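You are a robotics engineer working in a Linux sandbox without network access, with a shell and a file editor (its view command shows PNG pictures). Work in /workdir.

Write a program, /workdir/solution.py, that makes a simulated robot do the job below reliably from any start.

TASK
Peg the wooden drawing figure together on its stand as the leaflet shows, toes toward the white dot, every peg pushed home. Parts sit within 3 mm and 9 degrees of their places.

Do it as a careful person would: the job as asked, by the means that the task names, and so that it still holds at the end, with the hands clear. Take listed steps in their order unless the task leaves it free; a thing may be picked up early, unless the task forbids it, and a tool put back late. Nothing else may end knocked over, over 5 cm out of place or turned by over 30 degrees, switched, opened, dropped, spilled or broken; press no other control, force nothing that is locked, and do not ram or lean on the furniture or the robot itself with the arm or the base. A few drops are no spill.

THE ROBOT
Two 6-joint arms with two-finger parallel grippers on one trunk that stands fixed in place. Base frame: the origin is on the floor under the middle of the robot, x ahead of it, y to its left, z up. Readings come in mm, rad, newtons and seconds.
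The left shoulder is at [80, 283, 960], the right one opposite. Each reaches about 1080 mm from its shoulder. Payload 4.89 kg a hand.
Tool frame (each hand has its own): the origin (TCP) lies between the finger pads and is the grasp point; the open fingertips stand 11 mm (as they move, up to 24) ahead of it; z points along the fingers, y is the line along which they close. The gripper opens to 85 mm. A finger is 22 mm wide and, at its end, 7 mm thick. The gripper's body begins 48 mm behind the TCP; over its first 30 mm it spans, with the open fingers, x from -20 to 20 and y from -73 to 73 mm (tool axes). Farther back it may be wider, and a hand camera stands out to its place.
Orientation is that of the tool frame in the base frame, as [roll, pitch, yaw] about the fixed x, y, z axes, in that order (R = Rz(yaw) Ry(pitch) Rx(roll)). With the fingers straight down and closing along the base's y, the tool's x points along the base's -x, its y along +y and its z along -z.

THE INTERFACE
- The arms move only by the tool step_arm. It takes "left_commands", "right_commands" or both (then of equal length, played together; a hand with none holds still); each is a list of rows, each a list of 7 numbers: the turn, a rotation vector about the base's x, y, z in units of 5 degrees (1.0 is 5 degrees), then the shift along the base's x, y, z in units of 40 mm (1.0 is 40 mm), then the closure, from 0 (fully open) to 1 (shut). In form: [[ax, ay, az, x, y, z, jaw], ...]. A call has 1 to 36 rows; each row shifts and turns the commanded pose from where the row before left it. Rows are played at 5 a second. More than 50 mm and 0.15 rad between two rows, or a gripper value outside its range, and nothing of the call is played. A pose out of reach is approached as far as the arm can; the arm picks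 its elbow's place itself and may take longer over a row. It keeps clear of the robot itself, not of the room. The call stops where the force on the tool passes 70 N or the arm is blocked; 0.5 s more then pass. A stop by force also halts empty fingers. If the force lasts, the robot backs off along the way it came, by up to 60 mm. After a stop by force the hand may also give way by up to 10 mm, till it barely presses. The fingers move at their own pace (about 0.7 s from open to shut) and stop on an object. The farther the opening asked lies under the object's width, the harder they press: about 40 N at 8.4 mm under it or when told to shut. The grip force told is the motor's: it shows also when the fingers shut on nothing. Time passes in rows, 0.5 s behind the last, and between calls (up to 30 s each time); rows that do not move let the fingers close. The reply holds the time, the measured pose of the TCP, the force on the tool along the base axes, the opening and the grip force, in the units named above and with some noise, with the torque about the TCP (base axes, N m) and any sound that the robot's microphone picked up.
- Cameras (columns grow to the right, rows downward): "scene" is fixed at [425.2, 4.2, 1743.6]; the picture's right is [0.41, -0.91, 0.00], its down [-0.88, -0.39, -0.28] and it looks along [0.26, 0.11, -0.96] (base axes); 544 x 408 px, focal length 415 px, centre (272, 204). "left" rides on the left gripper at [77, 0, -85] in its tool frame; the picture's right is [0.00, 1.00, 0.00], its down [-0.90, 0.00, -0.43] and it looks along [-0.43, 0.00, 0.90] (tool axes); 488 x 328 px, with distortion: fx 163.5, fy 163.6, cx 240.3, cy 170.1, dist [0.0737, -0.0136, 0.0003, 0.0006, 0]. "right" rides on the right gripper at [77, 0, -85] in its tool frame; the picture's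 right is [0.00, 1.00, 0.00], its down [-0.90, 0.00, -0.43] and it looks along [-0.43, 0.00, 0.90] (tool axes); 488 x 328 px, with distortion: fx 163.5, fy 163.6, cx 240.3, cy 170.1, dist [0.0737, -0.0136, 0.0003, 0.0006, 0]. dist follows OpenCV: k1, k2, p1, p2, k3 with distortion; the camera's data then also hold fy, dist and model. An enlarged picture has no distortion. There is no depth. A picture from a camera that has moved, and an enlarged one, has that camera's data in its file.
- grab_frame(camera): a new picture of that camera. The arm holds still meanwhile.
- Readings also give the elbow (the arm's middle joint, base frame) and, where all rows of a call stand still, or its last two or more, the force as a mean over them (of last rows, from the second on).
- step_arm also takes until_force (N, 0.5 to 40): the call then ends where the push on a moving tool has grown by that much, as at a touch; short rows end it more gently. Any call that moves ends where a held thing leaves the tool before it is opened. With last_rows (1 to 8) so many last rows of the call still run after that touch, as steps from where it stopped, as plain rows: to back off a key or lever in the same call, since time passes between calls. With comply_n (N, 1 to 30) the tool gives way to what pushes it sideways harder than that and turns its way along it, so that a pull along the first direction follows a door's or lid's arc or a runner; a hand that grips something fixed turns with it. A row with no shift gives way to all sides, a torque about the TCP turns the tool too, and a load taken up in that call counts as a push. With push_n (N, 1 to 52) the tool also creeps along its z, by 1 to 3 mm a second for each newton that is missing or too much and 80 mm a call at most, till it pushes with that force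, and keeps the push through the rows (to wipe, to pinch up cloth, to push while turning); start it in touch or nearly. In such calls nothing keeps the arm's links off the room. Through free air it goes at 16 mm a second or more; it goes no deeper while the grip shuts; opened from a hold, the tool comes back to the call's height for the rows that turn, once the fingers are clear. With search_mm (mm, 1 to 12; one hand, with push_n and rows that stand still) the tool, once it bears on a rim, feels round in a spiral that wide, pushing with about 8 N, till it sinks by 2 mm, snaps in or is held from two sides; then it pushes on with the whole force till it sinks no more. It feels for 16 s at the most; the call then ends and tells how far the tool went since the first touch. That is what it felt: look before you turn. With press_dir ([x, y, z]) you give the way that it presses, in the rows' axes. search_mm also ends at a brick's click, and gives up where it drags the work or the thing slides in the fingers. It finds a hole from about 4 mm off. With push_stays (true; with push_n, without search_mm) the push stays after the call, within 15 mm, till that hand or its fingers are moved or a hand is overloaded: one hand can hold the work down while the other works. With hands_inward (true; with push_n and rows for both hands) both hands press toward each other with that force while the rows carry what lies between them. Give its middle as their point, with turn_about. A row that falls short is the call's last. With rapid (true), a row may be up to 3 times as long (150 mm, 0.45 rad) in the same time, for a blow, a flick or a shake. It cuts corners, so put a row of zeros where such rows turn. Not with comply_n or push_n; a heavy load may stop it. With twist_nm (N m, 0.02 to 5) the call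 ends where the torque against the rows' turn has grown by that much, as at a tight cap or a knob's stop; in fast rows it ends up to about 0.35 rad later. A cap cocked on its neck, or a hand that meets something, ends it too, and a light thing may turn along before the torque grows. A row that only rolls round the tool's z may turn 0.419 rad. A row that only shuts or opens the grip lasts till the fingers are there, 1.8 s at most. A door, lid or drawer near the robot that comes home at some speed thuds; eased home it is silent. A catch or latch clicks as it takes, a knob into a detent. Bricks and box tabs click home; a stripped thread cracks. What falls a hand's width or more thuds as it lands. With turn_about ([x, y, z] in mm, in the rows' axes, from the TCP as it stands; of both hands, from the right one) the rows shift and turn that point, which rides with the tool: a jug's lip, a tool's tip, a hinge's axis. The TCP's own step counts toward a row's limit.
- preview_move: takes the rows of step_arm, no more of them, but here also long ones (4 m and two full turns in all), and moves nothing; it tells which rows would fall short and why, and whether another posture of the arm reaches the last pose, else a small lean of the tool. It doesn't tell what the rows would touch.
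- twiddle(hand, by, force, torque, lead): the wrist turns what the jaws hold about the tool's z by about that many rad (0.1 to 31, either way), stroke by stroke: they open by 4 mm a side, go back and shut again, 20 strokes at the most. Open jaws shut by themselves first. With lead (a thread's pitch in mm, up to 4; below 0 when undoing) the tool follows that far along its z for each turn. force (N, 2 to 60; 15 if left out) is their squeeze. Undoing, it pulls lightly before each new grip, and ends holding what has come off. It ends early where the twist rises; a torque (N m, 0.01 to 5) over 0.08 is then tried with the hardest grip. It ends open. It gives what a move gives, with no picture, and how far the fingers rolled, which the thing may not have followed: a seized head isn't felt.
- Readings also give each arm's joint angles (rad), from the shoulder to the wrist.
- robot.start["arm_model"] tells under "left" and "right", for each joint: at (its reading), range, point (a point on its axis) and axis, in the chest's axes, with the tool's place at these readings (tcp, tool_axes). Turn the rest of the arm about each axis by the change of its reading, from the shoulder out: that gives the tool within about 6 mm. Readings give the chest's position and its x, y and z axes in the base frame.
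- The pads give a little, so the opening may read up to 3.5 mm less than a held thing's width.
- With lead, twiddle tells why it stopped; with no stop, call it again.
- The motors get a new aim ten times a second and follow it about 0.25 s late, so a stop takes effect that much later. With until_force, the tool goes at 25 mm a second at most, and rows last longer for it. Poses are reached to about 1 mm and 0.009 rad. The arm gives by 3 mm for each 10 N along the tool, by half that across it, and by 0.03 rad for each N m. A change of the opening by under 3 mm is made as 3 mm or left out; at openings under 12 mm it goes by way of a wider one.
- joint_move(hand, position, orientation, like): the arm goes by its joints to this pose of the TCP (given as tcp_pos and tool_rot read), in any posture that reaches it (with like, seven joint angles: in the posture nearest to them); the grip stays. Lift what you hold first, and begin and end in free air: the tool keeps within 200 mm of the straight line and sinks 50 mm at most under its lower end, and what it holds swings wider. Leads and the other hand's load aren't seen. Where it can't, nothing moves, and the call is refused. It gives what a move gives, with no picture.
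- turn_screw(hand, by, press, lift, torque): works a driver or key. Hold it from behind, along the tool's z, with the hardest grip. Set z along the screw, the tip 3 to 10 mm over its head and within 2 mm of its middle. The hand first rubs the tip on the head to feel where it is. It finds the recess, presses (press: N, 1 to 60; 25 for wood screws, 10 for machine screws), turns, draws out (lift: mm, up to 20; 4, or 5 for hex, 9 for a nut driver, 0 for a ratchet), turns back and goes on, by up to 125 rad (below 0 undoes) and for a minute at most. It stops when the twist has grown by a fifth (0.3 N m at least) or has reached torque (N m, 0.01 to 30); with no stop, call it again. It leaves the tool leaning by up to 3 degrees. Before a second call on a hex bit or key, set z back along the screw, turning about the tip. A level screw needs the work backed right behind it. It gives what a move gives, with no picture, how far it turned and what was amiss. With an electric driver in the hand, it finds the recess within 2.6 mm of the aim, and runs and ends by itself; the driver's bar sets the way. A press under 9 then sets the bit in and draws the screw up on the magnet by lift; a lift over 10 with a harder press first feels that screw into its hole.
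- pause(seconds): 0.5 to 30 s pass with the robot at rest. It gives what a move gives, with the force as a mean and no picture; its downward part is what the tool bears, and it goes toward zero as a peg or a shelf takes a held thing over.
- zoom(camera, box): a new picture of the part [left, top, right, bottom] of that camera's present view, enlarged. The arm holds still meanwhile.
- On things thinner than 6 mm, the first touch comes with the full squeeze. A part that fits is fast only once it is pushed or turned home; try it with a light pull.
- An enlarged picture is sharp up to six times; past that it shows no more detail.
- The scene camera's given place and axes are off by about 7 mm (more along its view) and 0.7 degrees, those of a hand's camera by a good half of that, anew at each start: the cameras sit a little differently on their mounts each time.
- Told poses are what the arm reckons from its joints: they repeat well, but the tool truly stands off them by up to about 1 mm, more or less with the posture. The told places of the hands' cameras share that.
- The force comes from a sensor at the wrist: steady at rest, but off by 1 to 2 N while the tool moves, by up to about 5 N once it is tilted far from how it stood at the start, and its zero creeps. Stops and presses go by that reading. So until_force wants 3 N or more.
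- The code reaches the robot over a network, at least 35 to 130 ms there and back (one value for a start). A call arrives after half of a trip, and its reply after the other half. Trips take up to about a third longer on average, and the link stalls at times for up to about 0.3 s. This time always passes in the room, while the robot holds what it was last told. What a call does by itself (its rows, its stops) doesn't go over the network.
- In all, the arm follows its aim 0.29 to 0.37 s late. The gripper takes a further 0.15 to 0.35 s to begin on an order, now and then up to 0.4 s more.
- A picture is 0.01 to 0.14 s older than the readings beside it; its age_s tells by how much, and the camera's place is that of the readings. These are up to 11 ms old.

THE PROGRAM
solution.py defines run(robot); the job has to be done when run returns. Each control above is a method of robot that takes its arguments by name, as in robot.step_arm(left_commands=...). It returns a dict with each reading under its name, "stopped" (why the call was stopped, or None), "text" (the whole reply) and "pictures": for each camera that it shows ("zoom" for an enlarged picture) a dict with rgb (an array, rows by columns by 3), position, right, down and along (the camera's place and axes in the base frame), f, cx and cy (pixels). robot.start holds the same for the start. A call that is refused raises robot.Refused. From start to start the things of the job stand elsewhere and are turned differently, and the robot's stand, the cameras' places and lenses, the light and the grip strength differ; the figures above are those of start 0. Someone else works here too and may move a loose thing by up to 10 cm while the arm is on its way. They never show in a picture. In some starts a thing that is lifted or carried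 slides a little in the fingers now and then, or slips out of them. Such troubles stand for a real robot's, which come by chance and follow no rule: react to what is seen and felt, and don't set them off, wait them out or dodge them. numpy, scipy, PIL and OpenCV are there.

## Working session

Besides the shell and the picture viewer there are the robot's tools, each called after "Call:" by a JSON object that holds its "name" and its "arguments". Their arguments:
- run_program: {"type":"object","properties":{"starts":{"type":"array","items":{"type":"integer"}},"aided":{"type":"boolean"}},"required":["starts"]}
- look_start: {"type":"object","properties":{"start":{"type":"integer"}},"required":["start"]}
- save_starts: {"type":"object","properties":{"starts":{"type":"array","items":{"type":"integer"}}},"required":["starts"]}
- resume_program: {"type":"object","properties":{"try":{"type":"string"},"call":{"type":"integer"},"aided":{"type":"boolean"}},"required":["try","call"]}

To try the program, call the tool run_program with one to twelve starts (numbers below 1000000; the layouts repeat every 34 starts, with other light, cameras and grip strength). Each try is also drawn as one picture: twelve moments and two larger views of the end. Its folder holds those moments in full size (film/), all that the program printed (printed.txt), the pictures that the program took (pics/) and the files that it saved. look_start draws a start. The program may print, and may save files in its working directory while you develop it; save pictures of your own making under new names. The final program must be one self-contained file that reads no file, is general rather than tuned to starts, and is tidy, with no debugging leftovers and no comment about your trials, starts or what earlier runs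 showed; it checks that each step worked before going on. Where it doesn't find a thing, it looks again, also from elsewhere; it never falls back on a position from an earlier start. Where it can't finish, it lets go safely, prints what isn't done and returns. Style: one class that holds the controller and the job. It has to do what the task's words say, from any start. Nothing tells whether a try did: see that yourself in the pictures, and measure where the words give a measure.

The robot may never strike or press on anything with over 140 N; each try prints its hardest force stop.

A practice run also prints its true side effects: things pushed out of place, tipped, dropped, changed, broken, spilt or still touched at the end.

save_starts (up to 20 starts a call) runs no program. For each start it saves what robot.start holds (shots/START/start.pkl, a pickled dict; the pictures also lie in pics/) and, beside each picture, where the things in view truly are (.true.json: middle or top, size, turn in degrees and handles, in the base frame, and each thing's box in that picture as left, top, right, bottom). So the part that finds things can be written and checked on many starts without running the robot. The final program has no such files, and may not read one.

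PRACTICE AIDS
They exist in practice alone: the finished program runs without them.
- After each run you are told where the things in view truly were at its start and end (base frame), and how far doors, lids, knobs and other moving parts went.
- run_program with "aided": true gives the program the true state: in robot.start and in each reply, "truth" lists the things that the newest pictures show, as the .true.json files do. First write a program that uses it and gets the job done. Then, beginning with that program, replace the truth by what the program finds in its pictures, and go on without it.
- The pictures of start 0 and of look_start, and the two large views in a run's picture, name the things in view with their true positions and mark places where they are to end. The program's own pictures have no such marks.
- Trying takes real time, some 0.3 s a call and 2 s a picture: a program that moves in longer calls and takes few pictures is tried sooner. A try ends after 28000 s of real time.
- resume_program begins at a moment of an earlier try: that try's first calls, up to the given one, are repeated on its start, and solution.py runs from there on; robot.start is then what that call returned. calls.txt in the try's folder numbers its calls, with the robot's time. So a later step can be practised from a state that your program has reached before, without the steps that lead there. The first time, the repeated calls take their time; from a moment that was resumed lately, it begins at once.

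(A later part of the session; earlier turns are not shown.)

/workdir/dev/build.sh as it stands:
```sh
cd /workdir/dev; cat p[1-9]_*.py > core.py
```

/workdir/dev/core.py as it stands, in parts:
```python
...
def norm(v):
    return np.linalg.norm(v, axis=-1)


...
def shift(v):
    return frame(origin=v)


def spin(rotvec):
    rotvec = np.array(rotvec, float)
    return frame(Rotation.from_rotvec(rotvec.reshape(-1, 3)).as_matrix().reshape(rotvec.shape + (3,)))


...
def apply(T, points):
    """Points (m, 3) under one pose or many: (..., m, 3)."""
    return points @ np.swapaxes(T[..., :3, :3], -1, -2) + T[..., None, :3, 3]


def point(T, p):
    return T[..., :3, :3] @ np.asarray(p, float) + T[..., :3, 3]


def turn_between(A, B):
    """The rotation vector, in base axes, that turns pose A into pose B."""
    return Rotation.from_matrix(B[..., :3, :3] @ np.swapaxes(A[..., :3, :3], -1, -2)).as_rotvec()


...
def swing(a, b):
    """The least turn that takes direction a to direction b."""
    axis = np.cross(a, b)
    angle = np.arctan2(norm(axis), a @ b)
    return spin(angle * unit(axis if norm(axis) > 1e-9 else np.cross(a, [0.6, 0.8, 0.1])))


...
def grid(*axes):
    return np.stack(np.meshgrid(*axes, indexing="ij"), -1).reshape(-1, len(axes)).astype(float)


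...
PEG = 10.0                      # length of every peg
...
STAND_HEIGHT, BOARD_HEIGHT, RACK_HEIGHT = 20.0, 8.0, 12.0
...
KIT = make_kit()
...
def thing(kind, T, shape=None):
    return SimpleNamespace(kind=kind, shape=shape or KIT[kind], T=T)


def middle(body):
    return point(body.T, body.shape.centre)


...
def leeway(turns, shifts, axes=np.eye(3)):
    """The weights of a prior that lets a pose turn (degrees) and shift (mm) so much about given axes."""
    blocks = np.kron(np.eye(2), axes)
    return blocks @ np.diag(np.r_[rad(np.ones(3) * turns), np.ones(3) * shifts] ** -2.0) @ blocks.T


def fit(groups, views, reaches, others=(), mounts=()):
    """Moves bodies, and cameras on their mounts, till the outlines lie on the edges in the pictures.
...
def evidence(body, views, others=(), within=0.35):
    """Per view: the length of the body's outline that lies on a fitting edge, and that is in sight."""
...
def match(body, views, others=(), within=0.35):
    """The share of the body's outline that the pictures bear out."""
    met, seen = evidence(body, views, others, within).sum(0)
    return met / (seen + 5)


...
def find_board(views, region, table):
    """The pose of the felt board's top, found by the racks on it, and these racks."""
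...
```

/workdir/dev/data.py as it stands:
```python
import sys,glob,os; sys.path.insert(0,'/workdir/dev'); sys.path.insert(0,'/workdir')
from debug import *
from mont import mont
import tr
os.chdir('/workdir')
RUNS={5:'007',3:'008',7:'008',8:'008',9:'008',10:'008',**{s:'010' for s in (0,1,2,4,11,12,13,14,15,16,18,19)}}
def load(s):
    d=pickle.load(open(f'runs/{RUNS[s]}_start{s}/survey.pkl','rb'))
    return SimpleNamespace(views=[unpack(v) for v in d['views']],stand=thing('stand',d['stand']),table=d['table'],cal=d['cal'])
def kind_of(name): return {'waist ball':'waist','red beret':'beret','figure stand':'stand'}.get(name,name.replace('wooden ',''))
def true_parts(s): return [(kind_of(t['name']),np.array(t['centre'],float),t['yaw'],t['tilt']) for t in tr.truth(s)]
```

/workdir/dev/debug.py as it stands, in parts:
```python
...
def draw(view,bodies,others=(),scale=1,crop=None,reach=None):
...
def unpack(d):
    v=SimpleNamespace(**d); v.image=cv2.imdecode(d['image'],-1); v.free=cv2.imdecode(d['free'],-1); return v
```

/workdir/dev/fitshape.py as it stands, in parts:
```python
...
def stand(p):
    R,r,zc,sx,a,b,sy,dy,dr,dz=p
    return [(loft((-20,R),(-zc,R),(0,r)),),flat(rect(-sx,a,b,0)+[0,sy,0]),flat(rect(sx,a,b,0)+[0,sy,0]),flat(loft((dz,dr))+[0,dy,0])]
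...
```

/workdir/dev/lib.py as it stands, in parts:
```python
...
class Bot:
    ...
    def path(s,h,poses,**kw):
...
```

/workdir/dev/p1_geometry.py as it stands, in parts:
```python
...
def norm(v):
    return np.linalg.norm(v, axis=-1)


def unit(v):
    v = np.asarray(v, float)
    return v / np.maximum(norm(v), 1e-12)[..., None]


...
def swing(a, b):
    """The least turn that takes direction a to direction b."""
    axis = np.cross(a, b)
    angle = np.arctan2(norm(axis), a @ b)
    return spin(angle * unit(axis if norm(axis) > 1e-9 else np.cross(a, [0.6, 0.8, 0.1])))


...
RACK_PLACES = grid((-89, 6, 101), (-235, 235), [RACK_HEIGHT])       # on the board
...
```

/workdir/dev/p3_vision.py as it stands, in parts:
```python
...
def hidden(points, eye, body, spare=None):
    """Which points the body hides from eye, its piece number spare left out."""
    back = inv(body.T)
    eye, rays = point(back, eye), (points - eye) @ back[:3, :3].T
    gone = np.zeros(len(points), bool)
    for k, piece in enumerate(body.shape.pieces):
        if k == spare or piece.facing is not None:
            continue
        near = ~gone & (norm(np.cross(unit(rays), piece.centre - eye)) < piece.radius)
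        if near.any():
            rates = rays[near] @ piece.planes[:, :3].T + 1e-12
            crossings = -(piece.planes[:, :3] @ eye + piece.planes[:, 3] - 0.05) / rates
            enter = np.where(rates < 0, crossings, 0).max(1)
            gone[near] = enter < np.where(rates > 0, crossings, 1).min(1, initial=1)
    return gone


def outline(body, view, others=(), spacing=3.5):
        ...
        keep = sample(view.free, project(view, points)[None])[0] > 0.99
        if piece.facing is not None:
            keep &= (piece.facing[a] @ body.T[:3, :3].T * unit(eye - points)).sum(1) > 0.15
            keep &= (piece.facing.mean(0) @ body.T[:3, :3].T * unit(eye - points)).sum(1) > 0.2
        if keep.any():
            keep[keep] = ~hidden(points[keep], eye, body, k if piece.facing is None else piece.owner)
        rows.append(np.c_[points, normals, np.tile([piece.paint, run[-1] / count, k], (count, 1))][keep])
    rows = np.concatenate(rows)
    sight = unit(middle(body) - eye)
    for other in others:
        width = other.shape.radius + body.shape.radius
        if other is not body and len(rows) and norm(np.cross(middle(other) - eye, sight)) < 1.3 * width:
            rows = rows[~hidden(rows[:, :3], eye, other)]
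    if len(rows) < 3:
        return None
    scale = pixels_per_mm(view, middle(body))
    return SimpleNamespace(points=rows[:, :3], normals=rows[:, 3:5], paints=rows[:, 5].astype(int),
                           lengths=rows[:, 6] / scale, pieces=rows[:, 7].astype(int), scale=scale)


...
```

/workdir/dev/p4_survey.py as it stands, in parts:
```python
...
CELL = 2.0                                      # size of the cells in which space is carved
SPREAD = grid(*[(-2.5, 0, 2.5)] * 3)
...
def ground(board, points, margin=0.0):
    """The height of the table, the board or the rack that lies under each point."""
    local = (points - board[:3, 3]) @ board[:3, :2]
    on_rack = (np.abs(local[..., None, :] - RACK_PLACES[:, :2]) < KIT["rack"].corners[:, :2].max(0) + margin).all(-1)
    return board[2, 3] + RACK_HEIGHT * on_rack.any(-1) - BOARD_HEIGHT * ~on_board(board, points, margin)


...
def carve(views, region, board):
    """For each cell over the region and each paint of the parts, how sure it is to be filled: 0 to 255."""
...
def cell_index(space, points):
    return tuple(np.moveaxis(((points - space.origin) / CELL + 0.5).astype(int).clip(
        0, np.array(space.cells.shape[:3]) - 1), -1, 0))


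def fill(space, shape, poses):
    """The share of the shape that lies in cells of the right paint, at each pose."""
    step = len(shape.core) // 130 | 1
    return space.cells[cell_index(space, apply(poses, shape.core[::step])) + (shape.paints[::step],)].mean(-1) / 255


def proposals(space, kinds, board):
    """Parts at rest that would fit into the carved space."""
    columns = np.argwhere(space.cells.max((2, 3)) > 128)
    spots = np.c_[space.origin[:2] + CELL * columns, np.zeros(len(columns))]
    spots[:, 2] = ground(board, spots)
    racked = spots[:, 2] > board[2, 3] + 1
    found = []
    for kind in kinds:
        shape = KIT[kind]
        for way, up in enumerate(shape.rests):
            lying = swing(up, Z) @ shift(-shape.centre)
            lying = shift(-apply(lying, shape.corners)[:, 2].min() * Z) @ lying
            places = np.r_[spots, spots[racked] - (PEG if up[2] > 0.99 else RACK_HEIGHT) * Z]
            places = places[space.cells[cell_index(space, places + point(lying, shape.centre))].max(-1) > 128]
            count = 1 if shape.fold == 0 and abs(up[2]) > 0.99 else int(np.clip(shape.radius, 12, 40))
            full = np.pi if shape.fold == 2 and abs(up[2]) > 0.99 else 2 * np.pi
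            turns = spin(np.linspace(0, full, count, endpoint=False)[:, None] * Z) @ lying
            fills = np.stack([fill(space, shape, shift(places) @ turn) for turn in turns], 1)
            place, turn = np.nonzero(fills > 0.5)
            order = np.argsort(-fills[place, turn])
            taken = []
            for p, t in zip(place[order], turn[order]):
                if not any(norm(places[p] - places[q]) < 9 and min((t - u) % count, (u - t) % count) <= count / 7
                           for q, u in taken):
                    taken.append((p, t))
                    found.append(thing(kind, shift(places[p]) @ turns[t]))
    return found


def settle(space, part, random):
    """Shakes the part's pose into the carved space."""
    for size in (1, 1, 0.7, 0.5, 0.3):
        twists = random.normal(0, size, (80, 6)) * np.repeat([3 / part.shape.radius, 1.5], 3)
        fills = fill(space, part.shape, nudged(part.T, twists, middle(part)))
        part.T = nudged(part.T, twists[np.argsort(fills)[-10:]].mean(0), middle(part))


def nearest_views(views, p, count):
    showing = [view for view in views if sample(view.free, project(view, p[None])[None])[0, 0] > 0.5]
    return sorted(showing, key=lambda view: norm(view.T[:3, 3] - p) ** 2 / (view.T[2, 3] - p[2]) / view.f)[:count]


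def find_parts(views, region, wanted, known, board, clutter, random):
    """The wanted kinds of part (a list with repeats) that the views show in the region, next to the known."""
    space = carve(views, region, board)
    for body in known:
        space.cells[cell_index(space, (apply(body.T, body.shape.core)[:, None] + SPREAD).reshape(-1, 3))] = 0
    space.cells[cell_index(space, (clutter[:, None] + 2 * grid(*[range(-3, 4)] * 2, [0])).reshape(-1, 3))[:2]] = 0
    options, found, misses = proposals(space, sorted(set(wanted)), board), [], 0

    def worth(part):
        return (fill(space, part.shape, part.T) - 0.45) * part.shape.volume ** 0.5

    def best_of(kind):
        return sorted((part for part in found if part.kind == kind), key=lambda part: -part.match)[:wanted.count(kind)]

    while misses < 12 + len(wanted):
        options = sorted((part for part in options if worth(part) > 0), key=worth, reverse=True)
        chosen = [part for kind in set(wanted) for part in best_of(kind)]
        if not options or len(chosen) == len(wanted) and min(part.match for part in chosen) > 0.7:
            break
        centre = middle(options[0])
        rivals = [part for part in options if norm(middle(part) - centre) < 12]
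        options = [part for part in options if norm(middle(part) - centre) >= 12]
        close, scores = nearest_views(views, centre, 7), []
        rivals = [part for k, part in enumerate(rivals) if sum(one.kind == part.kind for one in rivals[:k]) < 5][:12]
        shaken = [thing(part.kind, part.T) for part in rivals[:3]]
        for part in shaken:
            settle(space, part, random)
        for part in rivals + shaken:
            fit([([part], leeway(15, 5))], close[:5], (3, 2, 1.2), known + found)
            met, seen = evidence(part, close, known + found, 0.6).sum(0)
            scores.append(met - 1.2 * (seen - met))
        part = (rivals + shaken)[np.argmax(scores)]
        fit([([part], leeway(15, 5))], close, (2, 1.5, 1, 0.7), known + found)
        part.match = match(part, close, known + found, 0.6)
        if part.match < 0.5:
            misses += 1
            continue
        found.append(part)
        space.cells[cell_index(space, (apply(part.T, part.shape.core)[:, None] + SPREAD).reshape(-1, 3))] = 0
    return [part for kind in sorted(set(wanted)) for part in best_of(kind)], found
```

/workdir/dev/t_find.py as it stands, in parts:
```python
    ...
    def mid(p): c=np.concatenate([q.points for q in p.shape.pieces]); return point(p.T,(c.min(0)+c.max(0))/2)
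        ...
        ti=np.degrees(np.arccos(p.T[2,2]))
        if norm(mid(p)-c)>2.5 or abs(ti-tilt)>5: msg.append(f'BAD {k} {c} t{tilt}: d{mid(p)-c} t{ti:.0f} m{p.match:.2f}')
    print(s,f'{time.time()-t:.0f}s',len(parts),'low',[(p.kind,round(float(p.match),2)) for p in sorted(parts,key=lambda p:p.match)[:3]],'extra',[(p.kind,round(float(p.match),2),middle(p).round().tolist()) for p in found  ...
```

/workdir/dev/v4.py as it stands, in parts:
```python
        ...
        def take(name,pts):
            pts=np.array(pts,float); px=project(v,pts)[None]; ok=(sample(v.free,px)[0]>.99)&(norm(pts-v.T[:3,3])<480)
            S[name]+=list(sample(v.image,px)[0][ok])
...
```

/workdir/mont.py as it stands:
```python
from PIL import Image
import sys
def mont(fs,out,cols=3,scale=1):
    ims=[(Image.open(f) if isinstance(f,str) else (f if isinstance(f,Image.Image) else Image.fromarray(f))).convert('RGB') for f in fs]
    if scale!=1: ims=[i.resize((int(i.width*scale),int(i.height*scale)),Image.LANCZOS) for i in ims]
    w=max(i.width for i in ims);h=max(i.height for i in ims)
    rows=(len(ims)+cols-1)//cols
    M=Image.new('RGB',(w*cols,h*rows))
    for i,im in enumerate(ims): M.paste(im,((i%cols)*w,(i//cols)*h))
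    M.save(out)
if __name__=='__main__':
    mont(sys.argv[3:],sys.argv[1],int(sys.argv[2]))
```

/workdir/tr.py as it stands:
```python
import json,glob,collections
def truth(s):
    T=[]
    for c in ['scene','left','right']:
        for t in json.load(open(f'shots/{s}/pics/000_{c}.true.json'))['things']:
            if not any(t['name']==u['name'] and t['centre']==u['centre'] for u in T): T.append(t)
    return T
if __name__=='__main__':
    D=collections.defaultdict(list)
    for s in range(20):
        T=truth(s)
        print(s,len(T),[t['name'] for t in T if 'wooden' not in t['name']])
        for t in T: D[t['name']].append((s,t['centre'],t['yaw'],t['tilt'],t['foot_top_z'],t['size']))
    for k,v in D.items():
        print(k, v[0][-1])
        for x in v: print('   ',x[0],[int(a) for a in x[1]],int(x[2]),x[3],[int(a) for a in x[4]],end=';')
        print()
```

```bash
cd /workdir && pkill -f t_find; python - <<'E'
p='dev/p4_survey.py'; s=open(p).read()
a=s.index('def proposals'); b=s.index('def settle')
s=s[:a]+'''def proposals(space, kinds, board):
    """Parts at rest that would fit into the carved space."""
    columns = np.argwhere(space.cells.max((2, 3)) > 128)
    spots = np.c_[space.origin[:2] + CELL * columns, np.zeros(len(columns))]
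    spots[:, 2] = ground(board, spots)
    racked = spots[:, 2] > board[2, 3] + 1
    strides, found = np.array(space.cells.strides[:3]), []
    for shape, kind in ((KIT[kind], kind) for kind in kinds):
        step = len(shape.core) // 100 | 1
        for up in shape.rests:
            lying = swing(up, Z) @ shift(-shape.centre)
            lying = shift(-apply(lying, shape.corners)[:, 2].min() * Z) @ lying
            places = np.r_[spots, spots[racked] - (PEG if up[2] > 0.99 else RACK_HEIGHT) * Z]
            places = places[space.cells[cell_index(space, places + point(lying, shape.centre))].max(-1) > 128]
            count = 1 if shape.fold == 0 and abs(up[2]) > 0.99 else int(np.clip(shape.radius, 12, 40))
            full = np.pi if shape.fold == 2 and abs(up[2]) > 0.99 else 2 * np.pi
            turns = spin(np.linspace(0, full, count, endpoint=False)[:, None] * Z) @ lying
            starts = np.stack(cell_index(space, places), 1) @ strides
            offsets = np.round(apply(turns, shape.core[::step]) / CELL).astype(int) @ strides + shape.paints[::step]
            fills = np.stack([space.cells.take(starts[:, None] + row, mode="clip").mean(1) for row in offsets], 1)
            tree = cKDTree(places)
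            for _ in range(80):
                if fills.max(initial=0) < 128:
                    break
                place, turn = np.unravel_index(fills.argmax(), fills.shape)
                found.append(thing(kind, shift(places[place]) @ turns[turn]))
                alike = (turn + np.arange(-(count // 7), count // 7 + 1)) % count
                fills[np.ix_(tree.query_ball_point(places[place], 10), alike)] = 0
    return found


'''+s[b:]
a=s.index('def find_parts')
s=s[:a]+'''def find_parts(views, region, wanted, known, board, clutter, random):
    """The wanted kinds of part (a list with repeats) that the views show in the region, next to the known."""
    space = carve(views, region + [[-40], [40]], board)

    def explain(body):
        space.cells[cell_index(space, (apply(body.T, body.shape.core)[:, None] + SPREAD).reshape(-1, 3))] = 0

    def worth(part):
        inside = ((middle(part)[:2] > region[0]) & (middle(part)[:2] < region[1])).all()
        return inside * (fill(space, part.shape, part.T) - 0.45) * part.shape.volume ** 0.5

    def chosen():
        return [part for kind in sorted(set(wanted)) for part in sorted(
            (part for part in found if part.kind == kind), key=lambda part: -part.match)[:wanted.count(kind)]]

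    for body in known:
        explain(body)
    space.cells[cell_index(space, (clutter[:, None] + 2 * grid(*[range(-3, 4)] * 2, [0])).reshape(-1, 3))[:2]] = 0
    options, found, misses = proposals(space, sorted(set(wanted)), board), [], 0
    centres, worths = np.reshape([middle(part) for part in options], (-1, 3)), np.array([*map(worth, options)])
    while misses < 12 + len(wanted):
        sure = [part.kind for part in found if part.match > 0.6]
        missed = np.array([sure.count(part.kind) < wanted.count(part.kind) for part in options], bool)
        if not (worths[missed] > 0).any():
            break
        centre = centres[np.argmax(worths * missed)]
        near = np.flatnonzero((norm(centres - centre) < 12) & (worths > 0))
        rivals = [options[k] for k in near[np.argsort(-worths[near])]]
        rivals = [part for k, part in enumerate(rivals) if sum(one.kind == part.kind for one in rivals[:k]) < 5][:10]
        worths[near] = 0
        for part in rivals[:3]:
            rivals.append(thing(part.kind, part.T))
            settle(space, rivals[-1], random)
        close = nearest_views(views, centre, 7)
        for keep, seen, reaches in ((4, close[:4], (3, 2)), (1, close, (2, 1.5, 1))):
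            for part in rivals:
                fit([([part], leeway(15, 5))], seen, reaches, known + found)
                met, length = evidence(part, seen, known + found, 0.6).sum(0)
                part.match, part.score = met / (length + 5), met - 1.2 * (length - met)
            rivals = [part for part in sorted(rivals, key=lambda part: -part.score) if part.match > 0.35][:keep]
        if not rivals or rivals[0].match < 0.5:
            misses += 1
            continue
        found.append(rivals[0])
        explain(rivals[0])
        for k in np.flatnonzero((norm(centres - centre) < 80) & (worths > 0)):
            worths[k] = worth(options[k])
    return chosen(), found


'''
open(p,'w').write(s)
E
sh dev/build.sh; python -m cProfile -s cumtime dev/t_find.py 1 | head -32 | cut -c1-250
```

```text
1 28s 16 low [('upper arm', 0.5), ('waist', 0.6), ('thigh', 0.64)] extra [] BAD beret [829. 279. 749.] t0: d[-0.64 -0.36  2.45] t1 m0.74 NO hand [690. 285. 758.] t0
         20130039 function calls (20094731 primitive calls) in 29.565 seconds

   Ordered by: cumulative time

   ncalls  tottime  percall  cumtime  percall filename:lineno(function)
    408/1    0.005    0.000   29.566   29.566 {built-in method builtins.exec}
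        1    0.002    0.002   29.566   29.566 t_find.py:1(<module>)
        1    0.057    0.057   26.431   26.431 core.py:821(find_parts)
     5340    1.695    0.000   15.592    0.003 core.py:439(outline)
      340    0.337    0.001   14.393    0.042 core.py:513(fit)
   139906    1.952    0.000    6.501    0.000 numeric.py:1556(cross)
    31145    1.316    0.000    5.750    0.000 core.py:422(hidden)
      339    0.034    0.000    5.688    0.017 core.py:562(evidence)
        1    0.027    0.027    4.352    4.352 core.py:755(carve)
   425068    1.115    0.000    4.182    0.000 numeric.py:1482(moveaxis)
     5280    1.023    0.000    3.502    0.001 core.py:477(find_edges)
   430122    3.098    0.000    3.098    0.000 {method 'reduce' of 'numpy.ufunc' objects}
       12    0.378    0.031    3.048    0.254 core.py:739(foreground)
   870211    1.662    0.000    2.629    0.000 numeric.py:1420(normalize_axis_tuple)
   261050    0.238    0.000    2.085    0.000 core.py:17(norm)
    15748    0.759    0.000    1.933    0.000 core.py:408(looks_like)
   261050    0.949    0.000    1.811    0.000 _linalg.py:2623(norm)
     6528    0.108    0.000    1.802    0.000 {built-in method builtins.sum}
        1    0.445    0.445    1.556    1.556 core.py:777(proposals)
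    29994    0.020    0.000    1.511    0.000 {method 'max' of 'numpy.ndarray' objects}
    30044    0.013    0.000    1.491    0.000 _methods.py:41(_amax)
       58    0.004    0.000    1.453    0.025 __init__.py:1(<module>)
       50    0.062    0.001    1.154    0.023 core.py:673(mean_plan)
        1    0.003    0.003    1.149    1.149 core.py:684(find_board)
      650    0.002    0.000    1.039    0.002 core.py:676(<genexpr>)
    504/1    0.003    0.000    1.029    1.029 <frozen importlib._bootstrap>:1349(_find_and_load)
```

```bash
cd /workdir && python - <<'E'
p='dev/p1_geometry.py'; s=open(p).read()
s=s.replace("    return np.linalg.norm(v, axis=-1)\n",'''    return np.sqrt(np.einsum("...i,...i", v, v))


def cross(a, b):
    return a[..., [1, 2, 0]] * b[..., [2, 0, 1]] - a[..., [2, 0, 1]] * b[..., [1, 2, 0]]
''')
s=s.replace("np.cross(a, [0.6, 0.8, 0.1])","cross(a, np.array([0.6, 0.8, 0.1]))").replace("np.cross(","cross(")
open(p,'w').write(s)
for p in ('dev/p2_arm.py','dev/p3_vision.py'):
    s=open(p).read().replace("np.cross(","cross(")
    s=s.replace('''    sight = unit(middle(body) - eye)
    for other in others:
        width = other.shape.radius + body.shape.radius
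        if other is not body and len(rows) and norm(cross(middle(other) - eye, sight)) < 1.3 * width:
            rows = rows[~hidden(rows[:, :3], eye, other)]
''','''    rays = np.reshape([middle(other) for other in others], (-1, 3)) - eye
    for other, aside in zip(others, norm(cross(rays, unit(middle(body) - eye)))):
        if other is not body and len(rows) and aside < 1.2 * (other.shape.radius + body.shape.radius):
            rows = rows[~hidden(rows[:, :3], eye, other)]
''')
    s=s.replace('''    gone = np.zeros(len(points), bool)
''','''    gone, directions = np.zeros(len(points), bool), unit(rays)
''').replace("cross(unit(rays), piece.centre - eye)","cross(directions, piece.centre - eye)")
    open(p,'w').write(s)
E
sh dev/build.sh; cat > dev/v9.py <<'E'
from data import *
s=int(sys.argv[1]); D=load(s); board,P=pickle.load(open(f'pics/found{s}.pkl','rb'))
racks=[thing('rack',board@shift(p)) for p in RACK_PLACES]; parts=[thing(k,T) for k,T,m in P]
ims=[]; seen=set()
for p in parts:
    if p.kind in seen or len(sys.argv)>2 and p.kind not in sys.argv[2:]: continue
    seen.add(p.kind)
    vs=nearest_views(D.views,middle(p),7)
    ims+=[draw(v,parts+racks,crop=(middle(p),p.shape.radius+10,240)) for v in (vs[0],vs[2],vs[4],vs[-1])]
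mont(ims,'pics/s1.png',8)
E
python dev/v9.py 1
```

```text
(no output)
```

View /workdir/pics/s1.png

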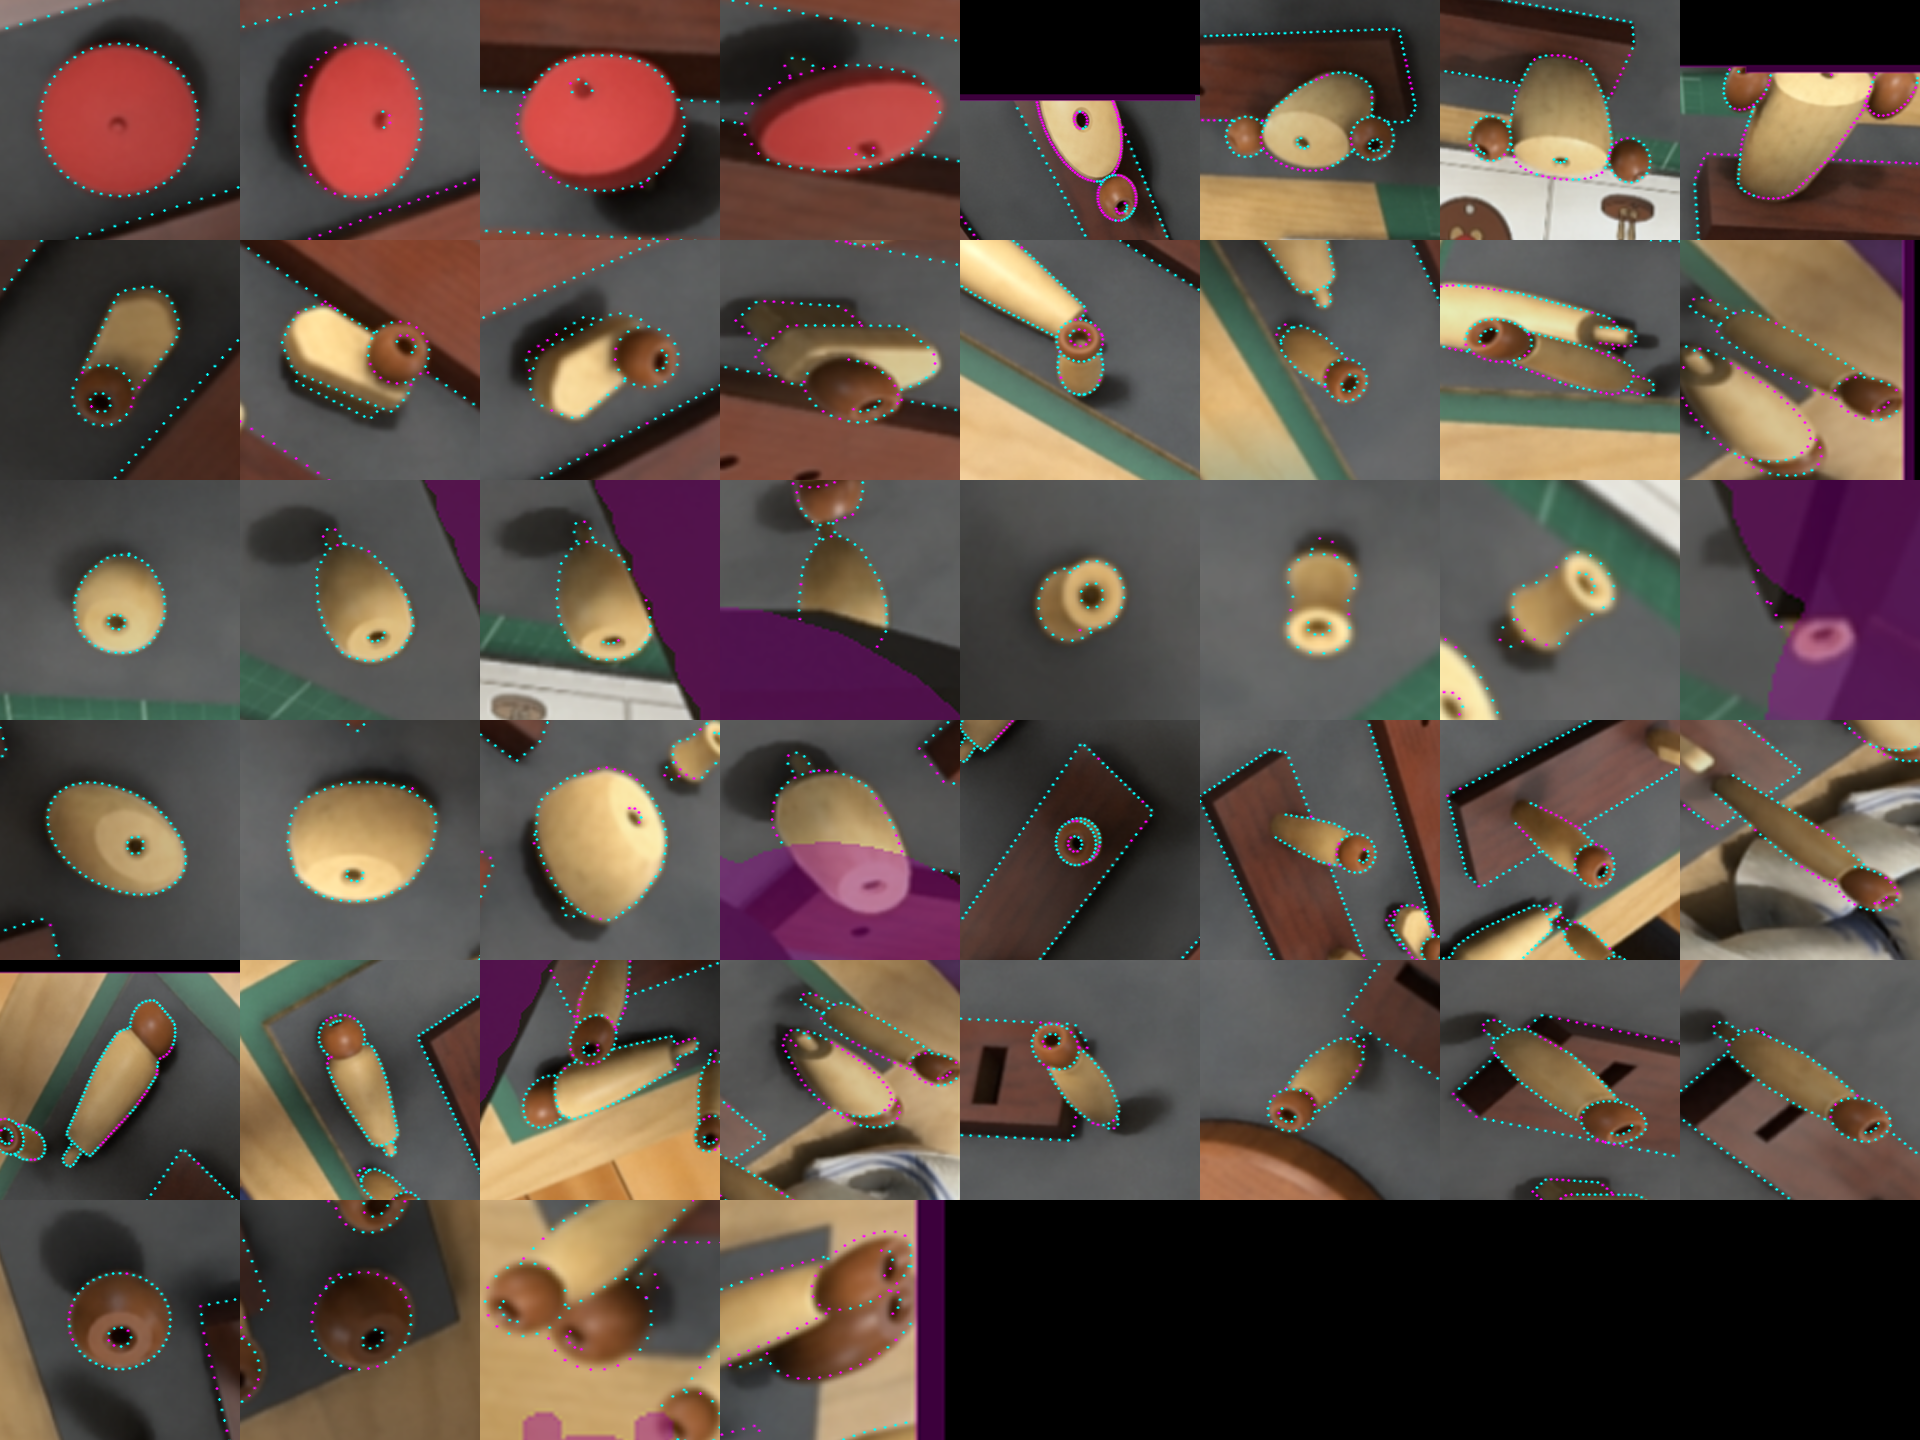

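```bash
cd /workdir && cat > dev/t_ba.py <<'E'
from data import *
for s in map(int,sys.argv[1:]):
    D=load(s); y=D.stand.T[1,3]; region=np.array([[560,y-540],[1030,y+470]])
    board,racks=find_board(D.views,region,D.table); cal=[unpack(v) for v in D.cal]; st=D.stand
    M=lambda:(round(float(np.mean([match(r,D.views,racks+[st],.4) for r in racks])),2),round(float(match(st,D.views,racks,.4)),2),round(float(match(st,cal,racks,.3)),2))
    m0=M(); allv=cal+D.views; T0=[v.T.copy() for v in allv]; t=time.time()
    fit([(racks,leeway([.01,.01,1],3)),([st],leeway([.01,.01,1],3))],allv,(2,1.5,1,1),mounts=[([v for v in allv if v.hand==h],leeway(.5,3)) for h in SIDE])
    d=[next((np.r_[np.degrees(turn_between(np.eye(4),inv(T)@v.T)),(inv(T)@v.T)[:3,3]] for T,v in zip(T0,allv) if v.hand==h)) for h in SIDE]
    m1=M(); T0=[v.T.copy() for v in allv]
    fit([(racks,leeway([.01,.01,1],3)),([st],leeway([.01,.01,1],3))],allv,(1.5,1,.7),mounts=[([v],leeway(.06,.5)) for v in allv])
    e=np.array([np.r_[np.degrees(turn_between(np.eye(4),inv(T)@v.T)),(inv(T)@v.T)[:3,3]] for T,v in zip(T0,allv)])[len(cal):]
    print(s,m0,m1,M(),*d,'per view',e.std(0),(racks[0].T@shift(-RACK_PLACES[0]))[:3,3],st.T[:3,3],round(time.time()-t))
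E
python dev/t_ba.py 1 14 11 & python dev/t_ba.py 7 0 13; wait
```

```text
7 (0.44, 0.43, 0.75) (0.78, 0.7, 0.7) (0.81, 0.75, 0.85) [-0.05 -0.23 -0.18  1.35 -0.29  0.2 ] [ 0.25 -0.09 -0.45  0.81  1.04  0.23] per view [0.04 0.04 0.03 0.15 0.2  0.12] [774.91  98.99 737.93] [838.   150.96 758.05] 2
0 (0.74, 0.54, 0.83) (0.84, 0.72, 0.79) (0.87, 0.79, 0.86) [ 0.15  0.    0.06 -0.01  0.63  0.41] [-0.   -0.2   0.16  0.83 -0.04  0.26] per view [0.06 0.03 0.03 0.13 0.14 0.18] [775.33 150.62 737.98] [805.36 150.68 758.14] 2
13 (0.7, 0.41, 0.76) (0.79, 0.56, 0.74) (0.81, 0.6, 0.78) [-0.1  -0.23 -0.04  1.19 -0.59 -0.18] [-0.04 -0.01  0.11 -0.08 -0.21 -0.2 ] per view [0.02 0.03 0.02 0.13 0.14 0.14] [824.76 -50.07 737.91] [900.68 -41.04 758.08] 2
1 (0.67, 0.53, 0.84) (0.82, 0.76, 0.79) (0.86, 0.8, 0.89) [ 0.04 -0.03 -0.14  0.13 -0.07  0.57] [ 0.07 -0.    0.09 -0.35 -0.07  0.66] per view [0.03 0.03 0.02 0.16 0.2  0.1 ] [774.7   49.6  737.67] [688.78  53.74 757.74] 2
14 (0.42, 0.23, 0.74) (0.78, 0.71, 0.64) (0.82, 0.77, 0.87) [ 0.08  0.18  0.4  -1.36  0.01  1.49] [-0.24 -0.05  0.32 -0.1  -1.91  0.94] per view [0.02 0.03 0.03 0.25 0.19 0.19] [825.01 -49.83 738.07] [852.06 -29.86 758.19] 2
11 (0.62, 0.46, 0.79) (0.77, 0.66, 0.75) (0.82, 0.71, 0.82) [-0.17 -0.11  0.15  0.31 -0.92 -0.13] [-0.29  0.01  0.18 -0.15 -1.63  0.3 ] per view [0.01 0.03 0.03 0.32 0.25 0.35] [824.78 149.33 738.14] [774.76 185.41 758.27] 2
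```

```bash
cd /workdir && cat dev/fitshape.py | head -60; python - <<'E'
p='dev/data.py'; s=open(p).read()
s+='''
def adjusted(s):
    f=f'pics/adj{s}.pkl'; D=load(s)
    if not os.path.exists(f):
        y=D.stand.T[1,3]; region=np.array([[560,y-540],[1030,y+470]])
        board,racks=find_board(D.views,region,D.table); allv=[unpack(v) for v in D.cal]+D.views; st=D.stand
        G=[(racks,leeway([.01,.01,1],3)),([st],leeway([.01,.01,1],3))]
        fit(G,allv,(2,1.5,1,1),mounts=[([v for v in allv if v.hand==h],leeway(.5,3)) for h in SIDE])
        fit(G,allv,(1.5,1,.7),mounts=[([v],leeway(.06,.5)) for v in allv])
        pickle.dump(([v.T for v in D.views],racks[0].T@shift(-RACK_PLACES[0]),st.T),open(f,'wb'))
    Ts,D.board,D.stand.T=pickle.load(open(f,'rb'))
    for v,T in zip(D.views,Ts): v.T=T
    D.racks=[thing('rack',D.board@shift(p)) for p in RACK_PLACES]
    return D
'''
open(p,'w').write(s)
p='dev/t_find.py'; s=open(p).read()
s=s.replace("D=load(s)","D=adjusted(s)").replace("board,racks=find_board(D.views,region,D.table)","board,racks=D.board,D.racks").replace("norm(mid(p)-c)>2.5","norm(mid(p)-c)>(3.5 if k=='beret' else 2.5)")
open(p,'w').write(s)
E
(python dev/t_find.py 0 1 2 3 4 5 7 8 9 > /tmp/a.txt 2>&1 & python dev/t_find.py 10 11 12 13 14 15 16 18 19 > /tmp/b.txt 2>&1; wait); cat /tmp/a.txt /tmp/b.txt
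```

```text
"""dev: shape + calibration fits with numerical derivatives"""
import numpy as np, cv2, pickle, sys
from types import SimpleNamespace as NS
from scipy.spatial import ConvexHull
from scipy.spatial.transform import Rotation as Rot
from scipy.optimize import least_squares
sys.path.insert(0,'/workdir'); from mont import mont
def rv(v): return Rot.from_rotvec(v).as_matrix()
def load(run):
    out=[]
    for s in pickle.load(open(f'/workdir/runs/{run}/shots.pkl','rb')):
        R=np.stack([s['right'],s['down'],s['along']],1); u,_,vt=np.linalg.svd(R)
        out.append(NS(R0=u@vt,c0=np.array(s['position']),R=u@vt,c=np.array(s['position']),f=s['f'],cx=s['cx'],cy=s['cy'],rgb=s['rgb'],img=cv2.GaussianBlur(s['rgb'].astype(np.float32),(0,0),.7),tag=s['tag'],hand=s['hand'],X=s['X'],st=s['st'],raw='dist' in s))
    return out
def setcal(v,d): v.R=v.R0@rv(d[:3]); v.c=v.c0+v.R0@d[3:]
def proj(v,X):
    P=(X-v.c)@v.R; return P[:,:2]/P[:,2:]*v.f+[v.cx-OFF,v.cy-OFF]
OFF=0.5
A=np.linspace(0,2*np.pi,40,endpoint=False)
def loft(*rings):
    return np.concatenate([np.stack([r[1]*np.cos(A),r[-1]*np.sin(A),0*A+r[0]],1) for r in rings])
def ball(c,r,lo=-1,hi=1):
    t=np.linspace(np.arcsin(np.clip(lo,-1,1)),np.arcsin(np.clip(hi,-1,1)),17)
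    return loft(*[(r*np.sin(a),r*np.cos(a)+1e-3) for a in t])+c
def samples(pieces,v,step=4):
    out=[]
    planes=[ConvexHull(p[0],qhull_options='QJ').equations if len(p)==1 else None for p in pieces]
    for k,p in enumerate(pieces):
        V=p[0]; uv=proj(v,V); i=cv2.convexHull(uv.astype(np.float32),returnPoints=False)[:,0]; j=np.roll(i,-1)
        seg=uv[j]-uv[i]; L=np.linalg.norm(seg,axis=1)+1e-9; s=np.r_[0,np.cumsum(L)]
        at=np.arange(step/2,s[-1],step); m=np.searchsorted(s,at)-1; w=((at-s[m])/L[m])[:,None]
        X=V[i[m]]*(1-w)+V[j[m]]*w; n=seg[m][:,::-1]*[1,-1]/L[m][:,None]
        u=proj(v,X)
        n*=np.sign(((u-uv.mean(0))*n).sum(1))[:,None]
        ok=(u[:,0]>6)&(u[:,0]<v.img.shape[1]-6)&(u[:,1]>6)&(u[:,1]<v.img.shape[0]-6)
        if len(p)>1:
            N=p[1][i[m]]; d=v.c-X; ok&=(N*d).sum(1)/np.linalg.norm(d,axis=1)>.1
        for k2,E in enumerate(planes):
            if E is None or k2==k or (len(p)>1 and k2==p[2]): continue
            a=E[:,:3]@v.c+E[:,3]-.05; b=(X-v.c)@E[:,:3].T; t=-a/b
            tin=np.where(b<0,t,-1e9).max(1); tout=np.where(b>0,t,1e9).min(1)
            ok&=~(tin<np.minimum(tout,1))
        out.append((k,i[m][ok],j[m][ok],w[ok],n[ok],u[ok]))
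    return out
def search(v,u,n,reach):
    ts=np.arange(-reach-1,reach+1.01,.5); P=(u[:,None]+ts[None,:,None]*n[:,None]).astype(np.float32)
    pr=cv2.remap(v.img,P[...,0],P[...,1],cv2.INTER_CUBIC,borderMode=cv2.BORDER_REPLICATE)
    g=np.linalg.norm(pr[:,2:]-pr[:,:-2],axis=2); t=ts[1:-1]
    pk=np.zeros_like(g,bool); pk[:,1:-1]=(g[:,1:-1]>=g[:,2:])&(g[:,1:-1]>=g[:,:-2])
    sc=g*pk*np.exp(-.5*(t/reach)**2); b=np.clip(sc.argmax(1),1,len(t)-2); r=np.arange(len(u))
    g0,g1,g2=g[r,b-1],g[r,b],g[r,b+1]
    return t[b]+.25*(g2-g0)/np.maximum(2*g1-g0-g2,1e-6), np.clip((sc[r,b]-4)/12,0,1)
def draw(v,pieces,scale=1.5):
    im=cv2.resize(v.rgb,None,fx=scale,fy=scale,interpolation=cv2.INTER_CUBIC)
    for k,i,j,w,n,u in samples(pieces,v):
        for p in (u+.5)*scale-.5: cv2.circle(im,(int(p[0]*16),int(p[1]*16)),12,(0,255,255),-1,cv2.LINE_AA,4)
    return im
def fit(x,sig,build,views,reaches,verbose=True):
    """build(x,k) sets the camera of view k and returns the pieces in the base frame"""
    x0=np.array(x,float); x=x0.copy(); sig=np.array(sig,float)
0 16s 17 low [('hand', 0.57), ('thigh', 0.71), ('chest', 0.78)] extra [] BAD hand [690. 385. 758.] t0: d[ 254.45 -529.78  -22.86] t89 m0.57
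1 12s 16 low [('upper arm', 0.76), ('forearm', 0.78), ('thigh', 0.78)] extra [] NO hand [690. 285. 758.] t0
2 12s 17 low [('hand', 0.56), ('beret', 0.78), ('chest', 0.78)] extra [] BAD hand [690. 235. 758.] t0: d[  -9.14 -204.19  -10.24] t90 m0.56
3 14s 18 low [('hand', 0.57), ('hand', 0.58), ('chest', 0.75)] extra [] BAD hand [740. 235. 758.] t0: d[-0.19 -0.35 10.63] t179 m0.58
4 9s 16 low [('beret', 0.68), ('chest', 0.77), ('foot', 0.81)] extra [] NO hand [740. 335. 758.] t0
5 8s 15 low [('foot', 0.71), ('forearm', 0.76), ('foot', 0.77)] extra [] NO chest [ 591. -336.  743.] t86 NO hand [690. 235. 758.] t0
7 10s 15 low [('beret', 0.7), ('chest', 0.72), ('thigh', 0.72)] extra [] BAD foot [589. 110. 738.] t90: d[139.92 213.35  15.58] t1 m0.78 NO hand [690. 335. 758.] t0
8 9s 16 low [('chest', 0.69), ('waist', 0.69), ('thigh', 0.73)] extra [] NO hand [690. 235. 758.] t0
9 11s 15 low [('foot', 0.69), ('chest', 0.72), ('forearm', 0.73)] extra [] NO pelvis [727. 397. 752.] t101 NO hand [690. 385. 758.] t0
10 14s 17 low [('waist', 0.62), ('hand', 0.67), ('chest', 0.74)] extra [] BAD waist [ 948. -212.  744.] t0: d[4.21 0.43 2.98] t68 m0.62 BAD hand [690. 285. 758.] t0: d[-0.01 -0.33 10.28] t180 m0.67
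11 15s 16 low [('beret', 0.63), ('chest', 0.74), ('head', 0.76)] extra [] NO hand [740. 385. 758.] t0
12 13s 17 low [('hand', 0.64), ('beret', 0.65), ('chest', 0.75)] extra [] BAD hand [690. 335. 758.] t0: d[-0.25 -0.81 10.51] t179 m0.64
13 16s 15 low [('waist', 0.57), ('shin', 0.7), ('foot', 0.73)] extra [] NO neck [979. 163. 750.] t0 NO hand [740. 185. 758.] t0
14 9s 16 low [('chest', 0.74), ('forearm', 0.81), ('beret', 0.82)] extra [] NO hand [740. 185. 758.] t0
15 10s 17 low [('hand', 0.54), ('hand', 0.62), ('chest', 0.66)] extra [] BAD thigh [790. -99. 752.] t72: d[176.83 517.69  -3.81] t86 m0.90 BAD hand [740. 385. 758.] t0: d[ 0.4  -0.5  10.62] t179 m0.62
16 10s 15 low [('chest', 0.73), ('thigh', 0.74), ('waist', 0.74)] extra [] BAD thigh [851. 349. 747.] t86: d[-261.62 -744.53   -8.33] t86 m0.74 NO hand [690. 235. 758.] t0
18 13s 15 low [('hand', 0.6), ('forearm', 0.8), ('upper arm', 0.81)] extra [] NO pelvis [766. -18. 757.] t0 NO chest [ 781. -122.  751.] t82 BAD hand [740. 235. 758.] t0: d[ 0.25 -0.11 10.57] t179 m0.60
19 10s 15 low [('chest', 0.77), ('foot', 0.78), ('thigh', 0.8)] extra [] NO pelvis [728. 208. 752.] t93 NO hand [690. 235. 758.] t0
```

```bash
cd /workdir && cat > dev/t_dbg.py <<'E'
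from data import *
ims=[]
for a in sys.argv[1:]:
    s,kind,n=(a.split(':')+['0'])[:3]; s=int(s); kind=kind.replace('_',' ')
    D=adjusted(s); c=[p for p in true_parts(s) if p[0]==kind][int(n)][1]
    space=carve(D.views,np.array([c[:2]-60,c[:2]+60]),D.board)
    opts=[p for p in proposals(space,[kind],D.board) if norm(middle(p)-c)<14]
    opts.sort(key=lambda p:-fill(space,p.shape,p.T)); close=nearest_views(D.views,c,7); R=[]
    for p in opts[:12]:
        f=fill(space,p.shape,p.T); t0=np.degrees(np.arccos(p.T[2,2]))
        fit([([p],leeway(15,5))],close,(3,2,2,1.5,1),D.racks); p.match=match(p,close,D.racks,.6)
        R.append(f'{f:.2f}/t{t0:.0f}>{np.degrees(np.arccos(p.T[2,2])):.0f}/m{p.match:.2f}')
    print(a,*R)
    best=[max(opts[:12],key=lambda p:p.match)] if opts else []
    ims+=[draw(v,best,D.racks,crop=(c,42,220)) for v in (close+close)[:6]]
    im=np.clip(space.cells.sum(2)/12,0,255).astype(np.uint8); ims.append(cv2.resize(im,(220,220),interpolation=0))
    im=np.clip(space.cells[18:42].sum(0)/8,0,255).astype(np.uint8).transpose(1,0,2)[::-1]; ims.append(cv2.resize(im,(220,176),interpolation=0))
mont(ims,'pics/s1.png',8)
E
python dev/t_dbg.py 1:hand 9:pelvis 18:pelvis 18:chest 15:thigh:1 16:thigh 10:waist 13:neck
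```

```text
1:hand 0.95/t0>0/m0.88 0.94/t0>0/m0.89 0.94/t180>180/m0.62 0.94/t180>180/m0.62 0.91/t180>172/m0.33 0.91/t0>8/m0.46 0.90/t0>9/m0.47 0.90/t180>171/m0.39 0.88/t0>8/m0.45 0.87/t180>173/m0.31 0.77/t75>52/m0.29 0.76/t96>101/m0.22
9:pelvis 0.65/t103>99/m0.27 0.64/t103>101/m0.19 0.63/t103>99/m0.17 0.61/t180>170/m0.12 0.60/t103>115/m0.25 0.59/t103>113/m0.14 0.58/t103>110/m0.24 0.57/t180>174/m0.16 0.57/t180>173/m0.12 0.56/t180>176/m0.12 0.56/t180>169/m0.16 0.56/t59>62/m0.10
18:pelvis 0.95/t180>176/m0.34 0.94/t180>170/m0.33 0.94/t59>58/m0.31 0.89/t59>56/m0.34 0.88/t103>95/m0.21 0.87/t180>172/m0.19 0.85/t59>60/m0.27 0.85/t0>0/m0.91 0.84/t103>103/m0.17 0.83/t180>170/m0.20 0.83/t0>0/m0.91 0.82/tnan>0/m0.91
18:chest 0.60/t85>82/m0.77 0.50/t85>86/m0.27 0.46/t85>84/m0.18
15:thigh:1 0.77/t88>85/m0.33 0.66/t88>92/m0.17 0.63/t88>76/m0.26 0.60/t88>87/m0.18
16:thigh 0.63/t88>86/m0.81 0.46/t88>80/m0.19 0.42/t88>89/m0.22
10:waist 0.85/t86>64/m0.57 0.84/t86>76/m0.32 0.84/t128>135/m0.28 0.83/t128>133/m0.51 0.83/t66>51/m0.30 0.83/t107>111/m0.32 0.83/t66>62/m0.30 0.83/t86>99/m0.24 0.82/t66>62/m0.35 0.82/t128>127/m0.58 0.82/t0>0/m0.70 0.82/t86>90/m0.29
13:neck 0.74/t180>159/m0.48 0.74/t0>1/m0.73 0.74/t94>97/m0.33 0.71/t94>95/m0.21 0.68/t94>104/m0.23 0.67/t94>99/m0.24/workdir/dev/t_dbg.py:10: RuntimeWarning: invalid value encountered in arccos
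  f=fill(space,p.shape,p.T); t0=np.degrees(np.arccos(p.T[2,2]))
```

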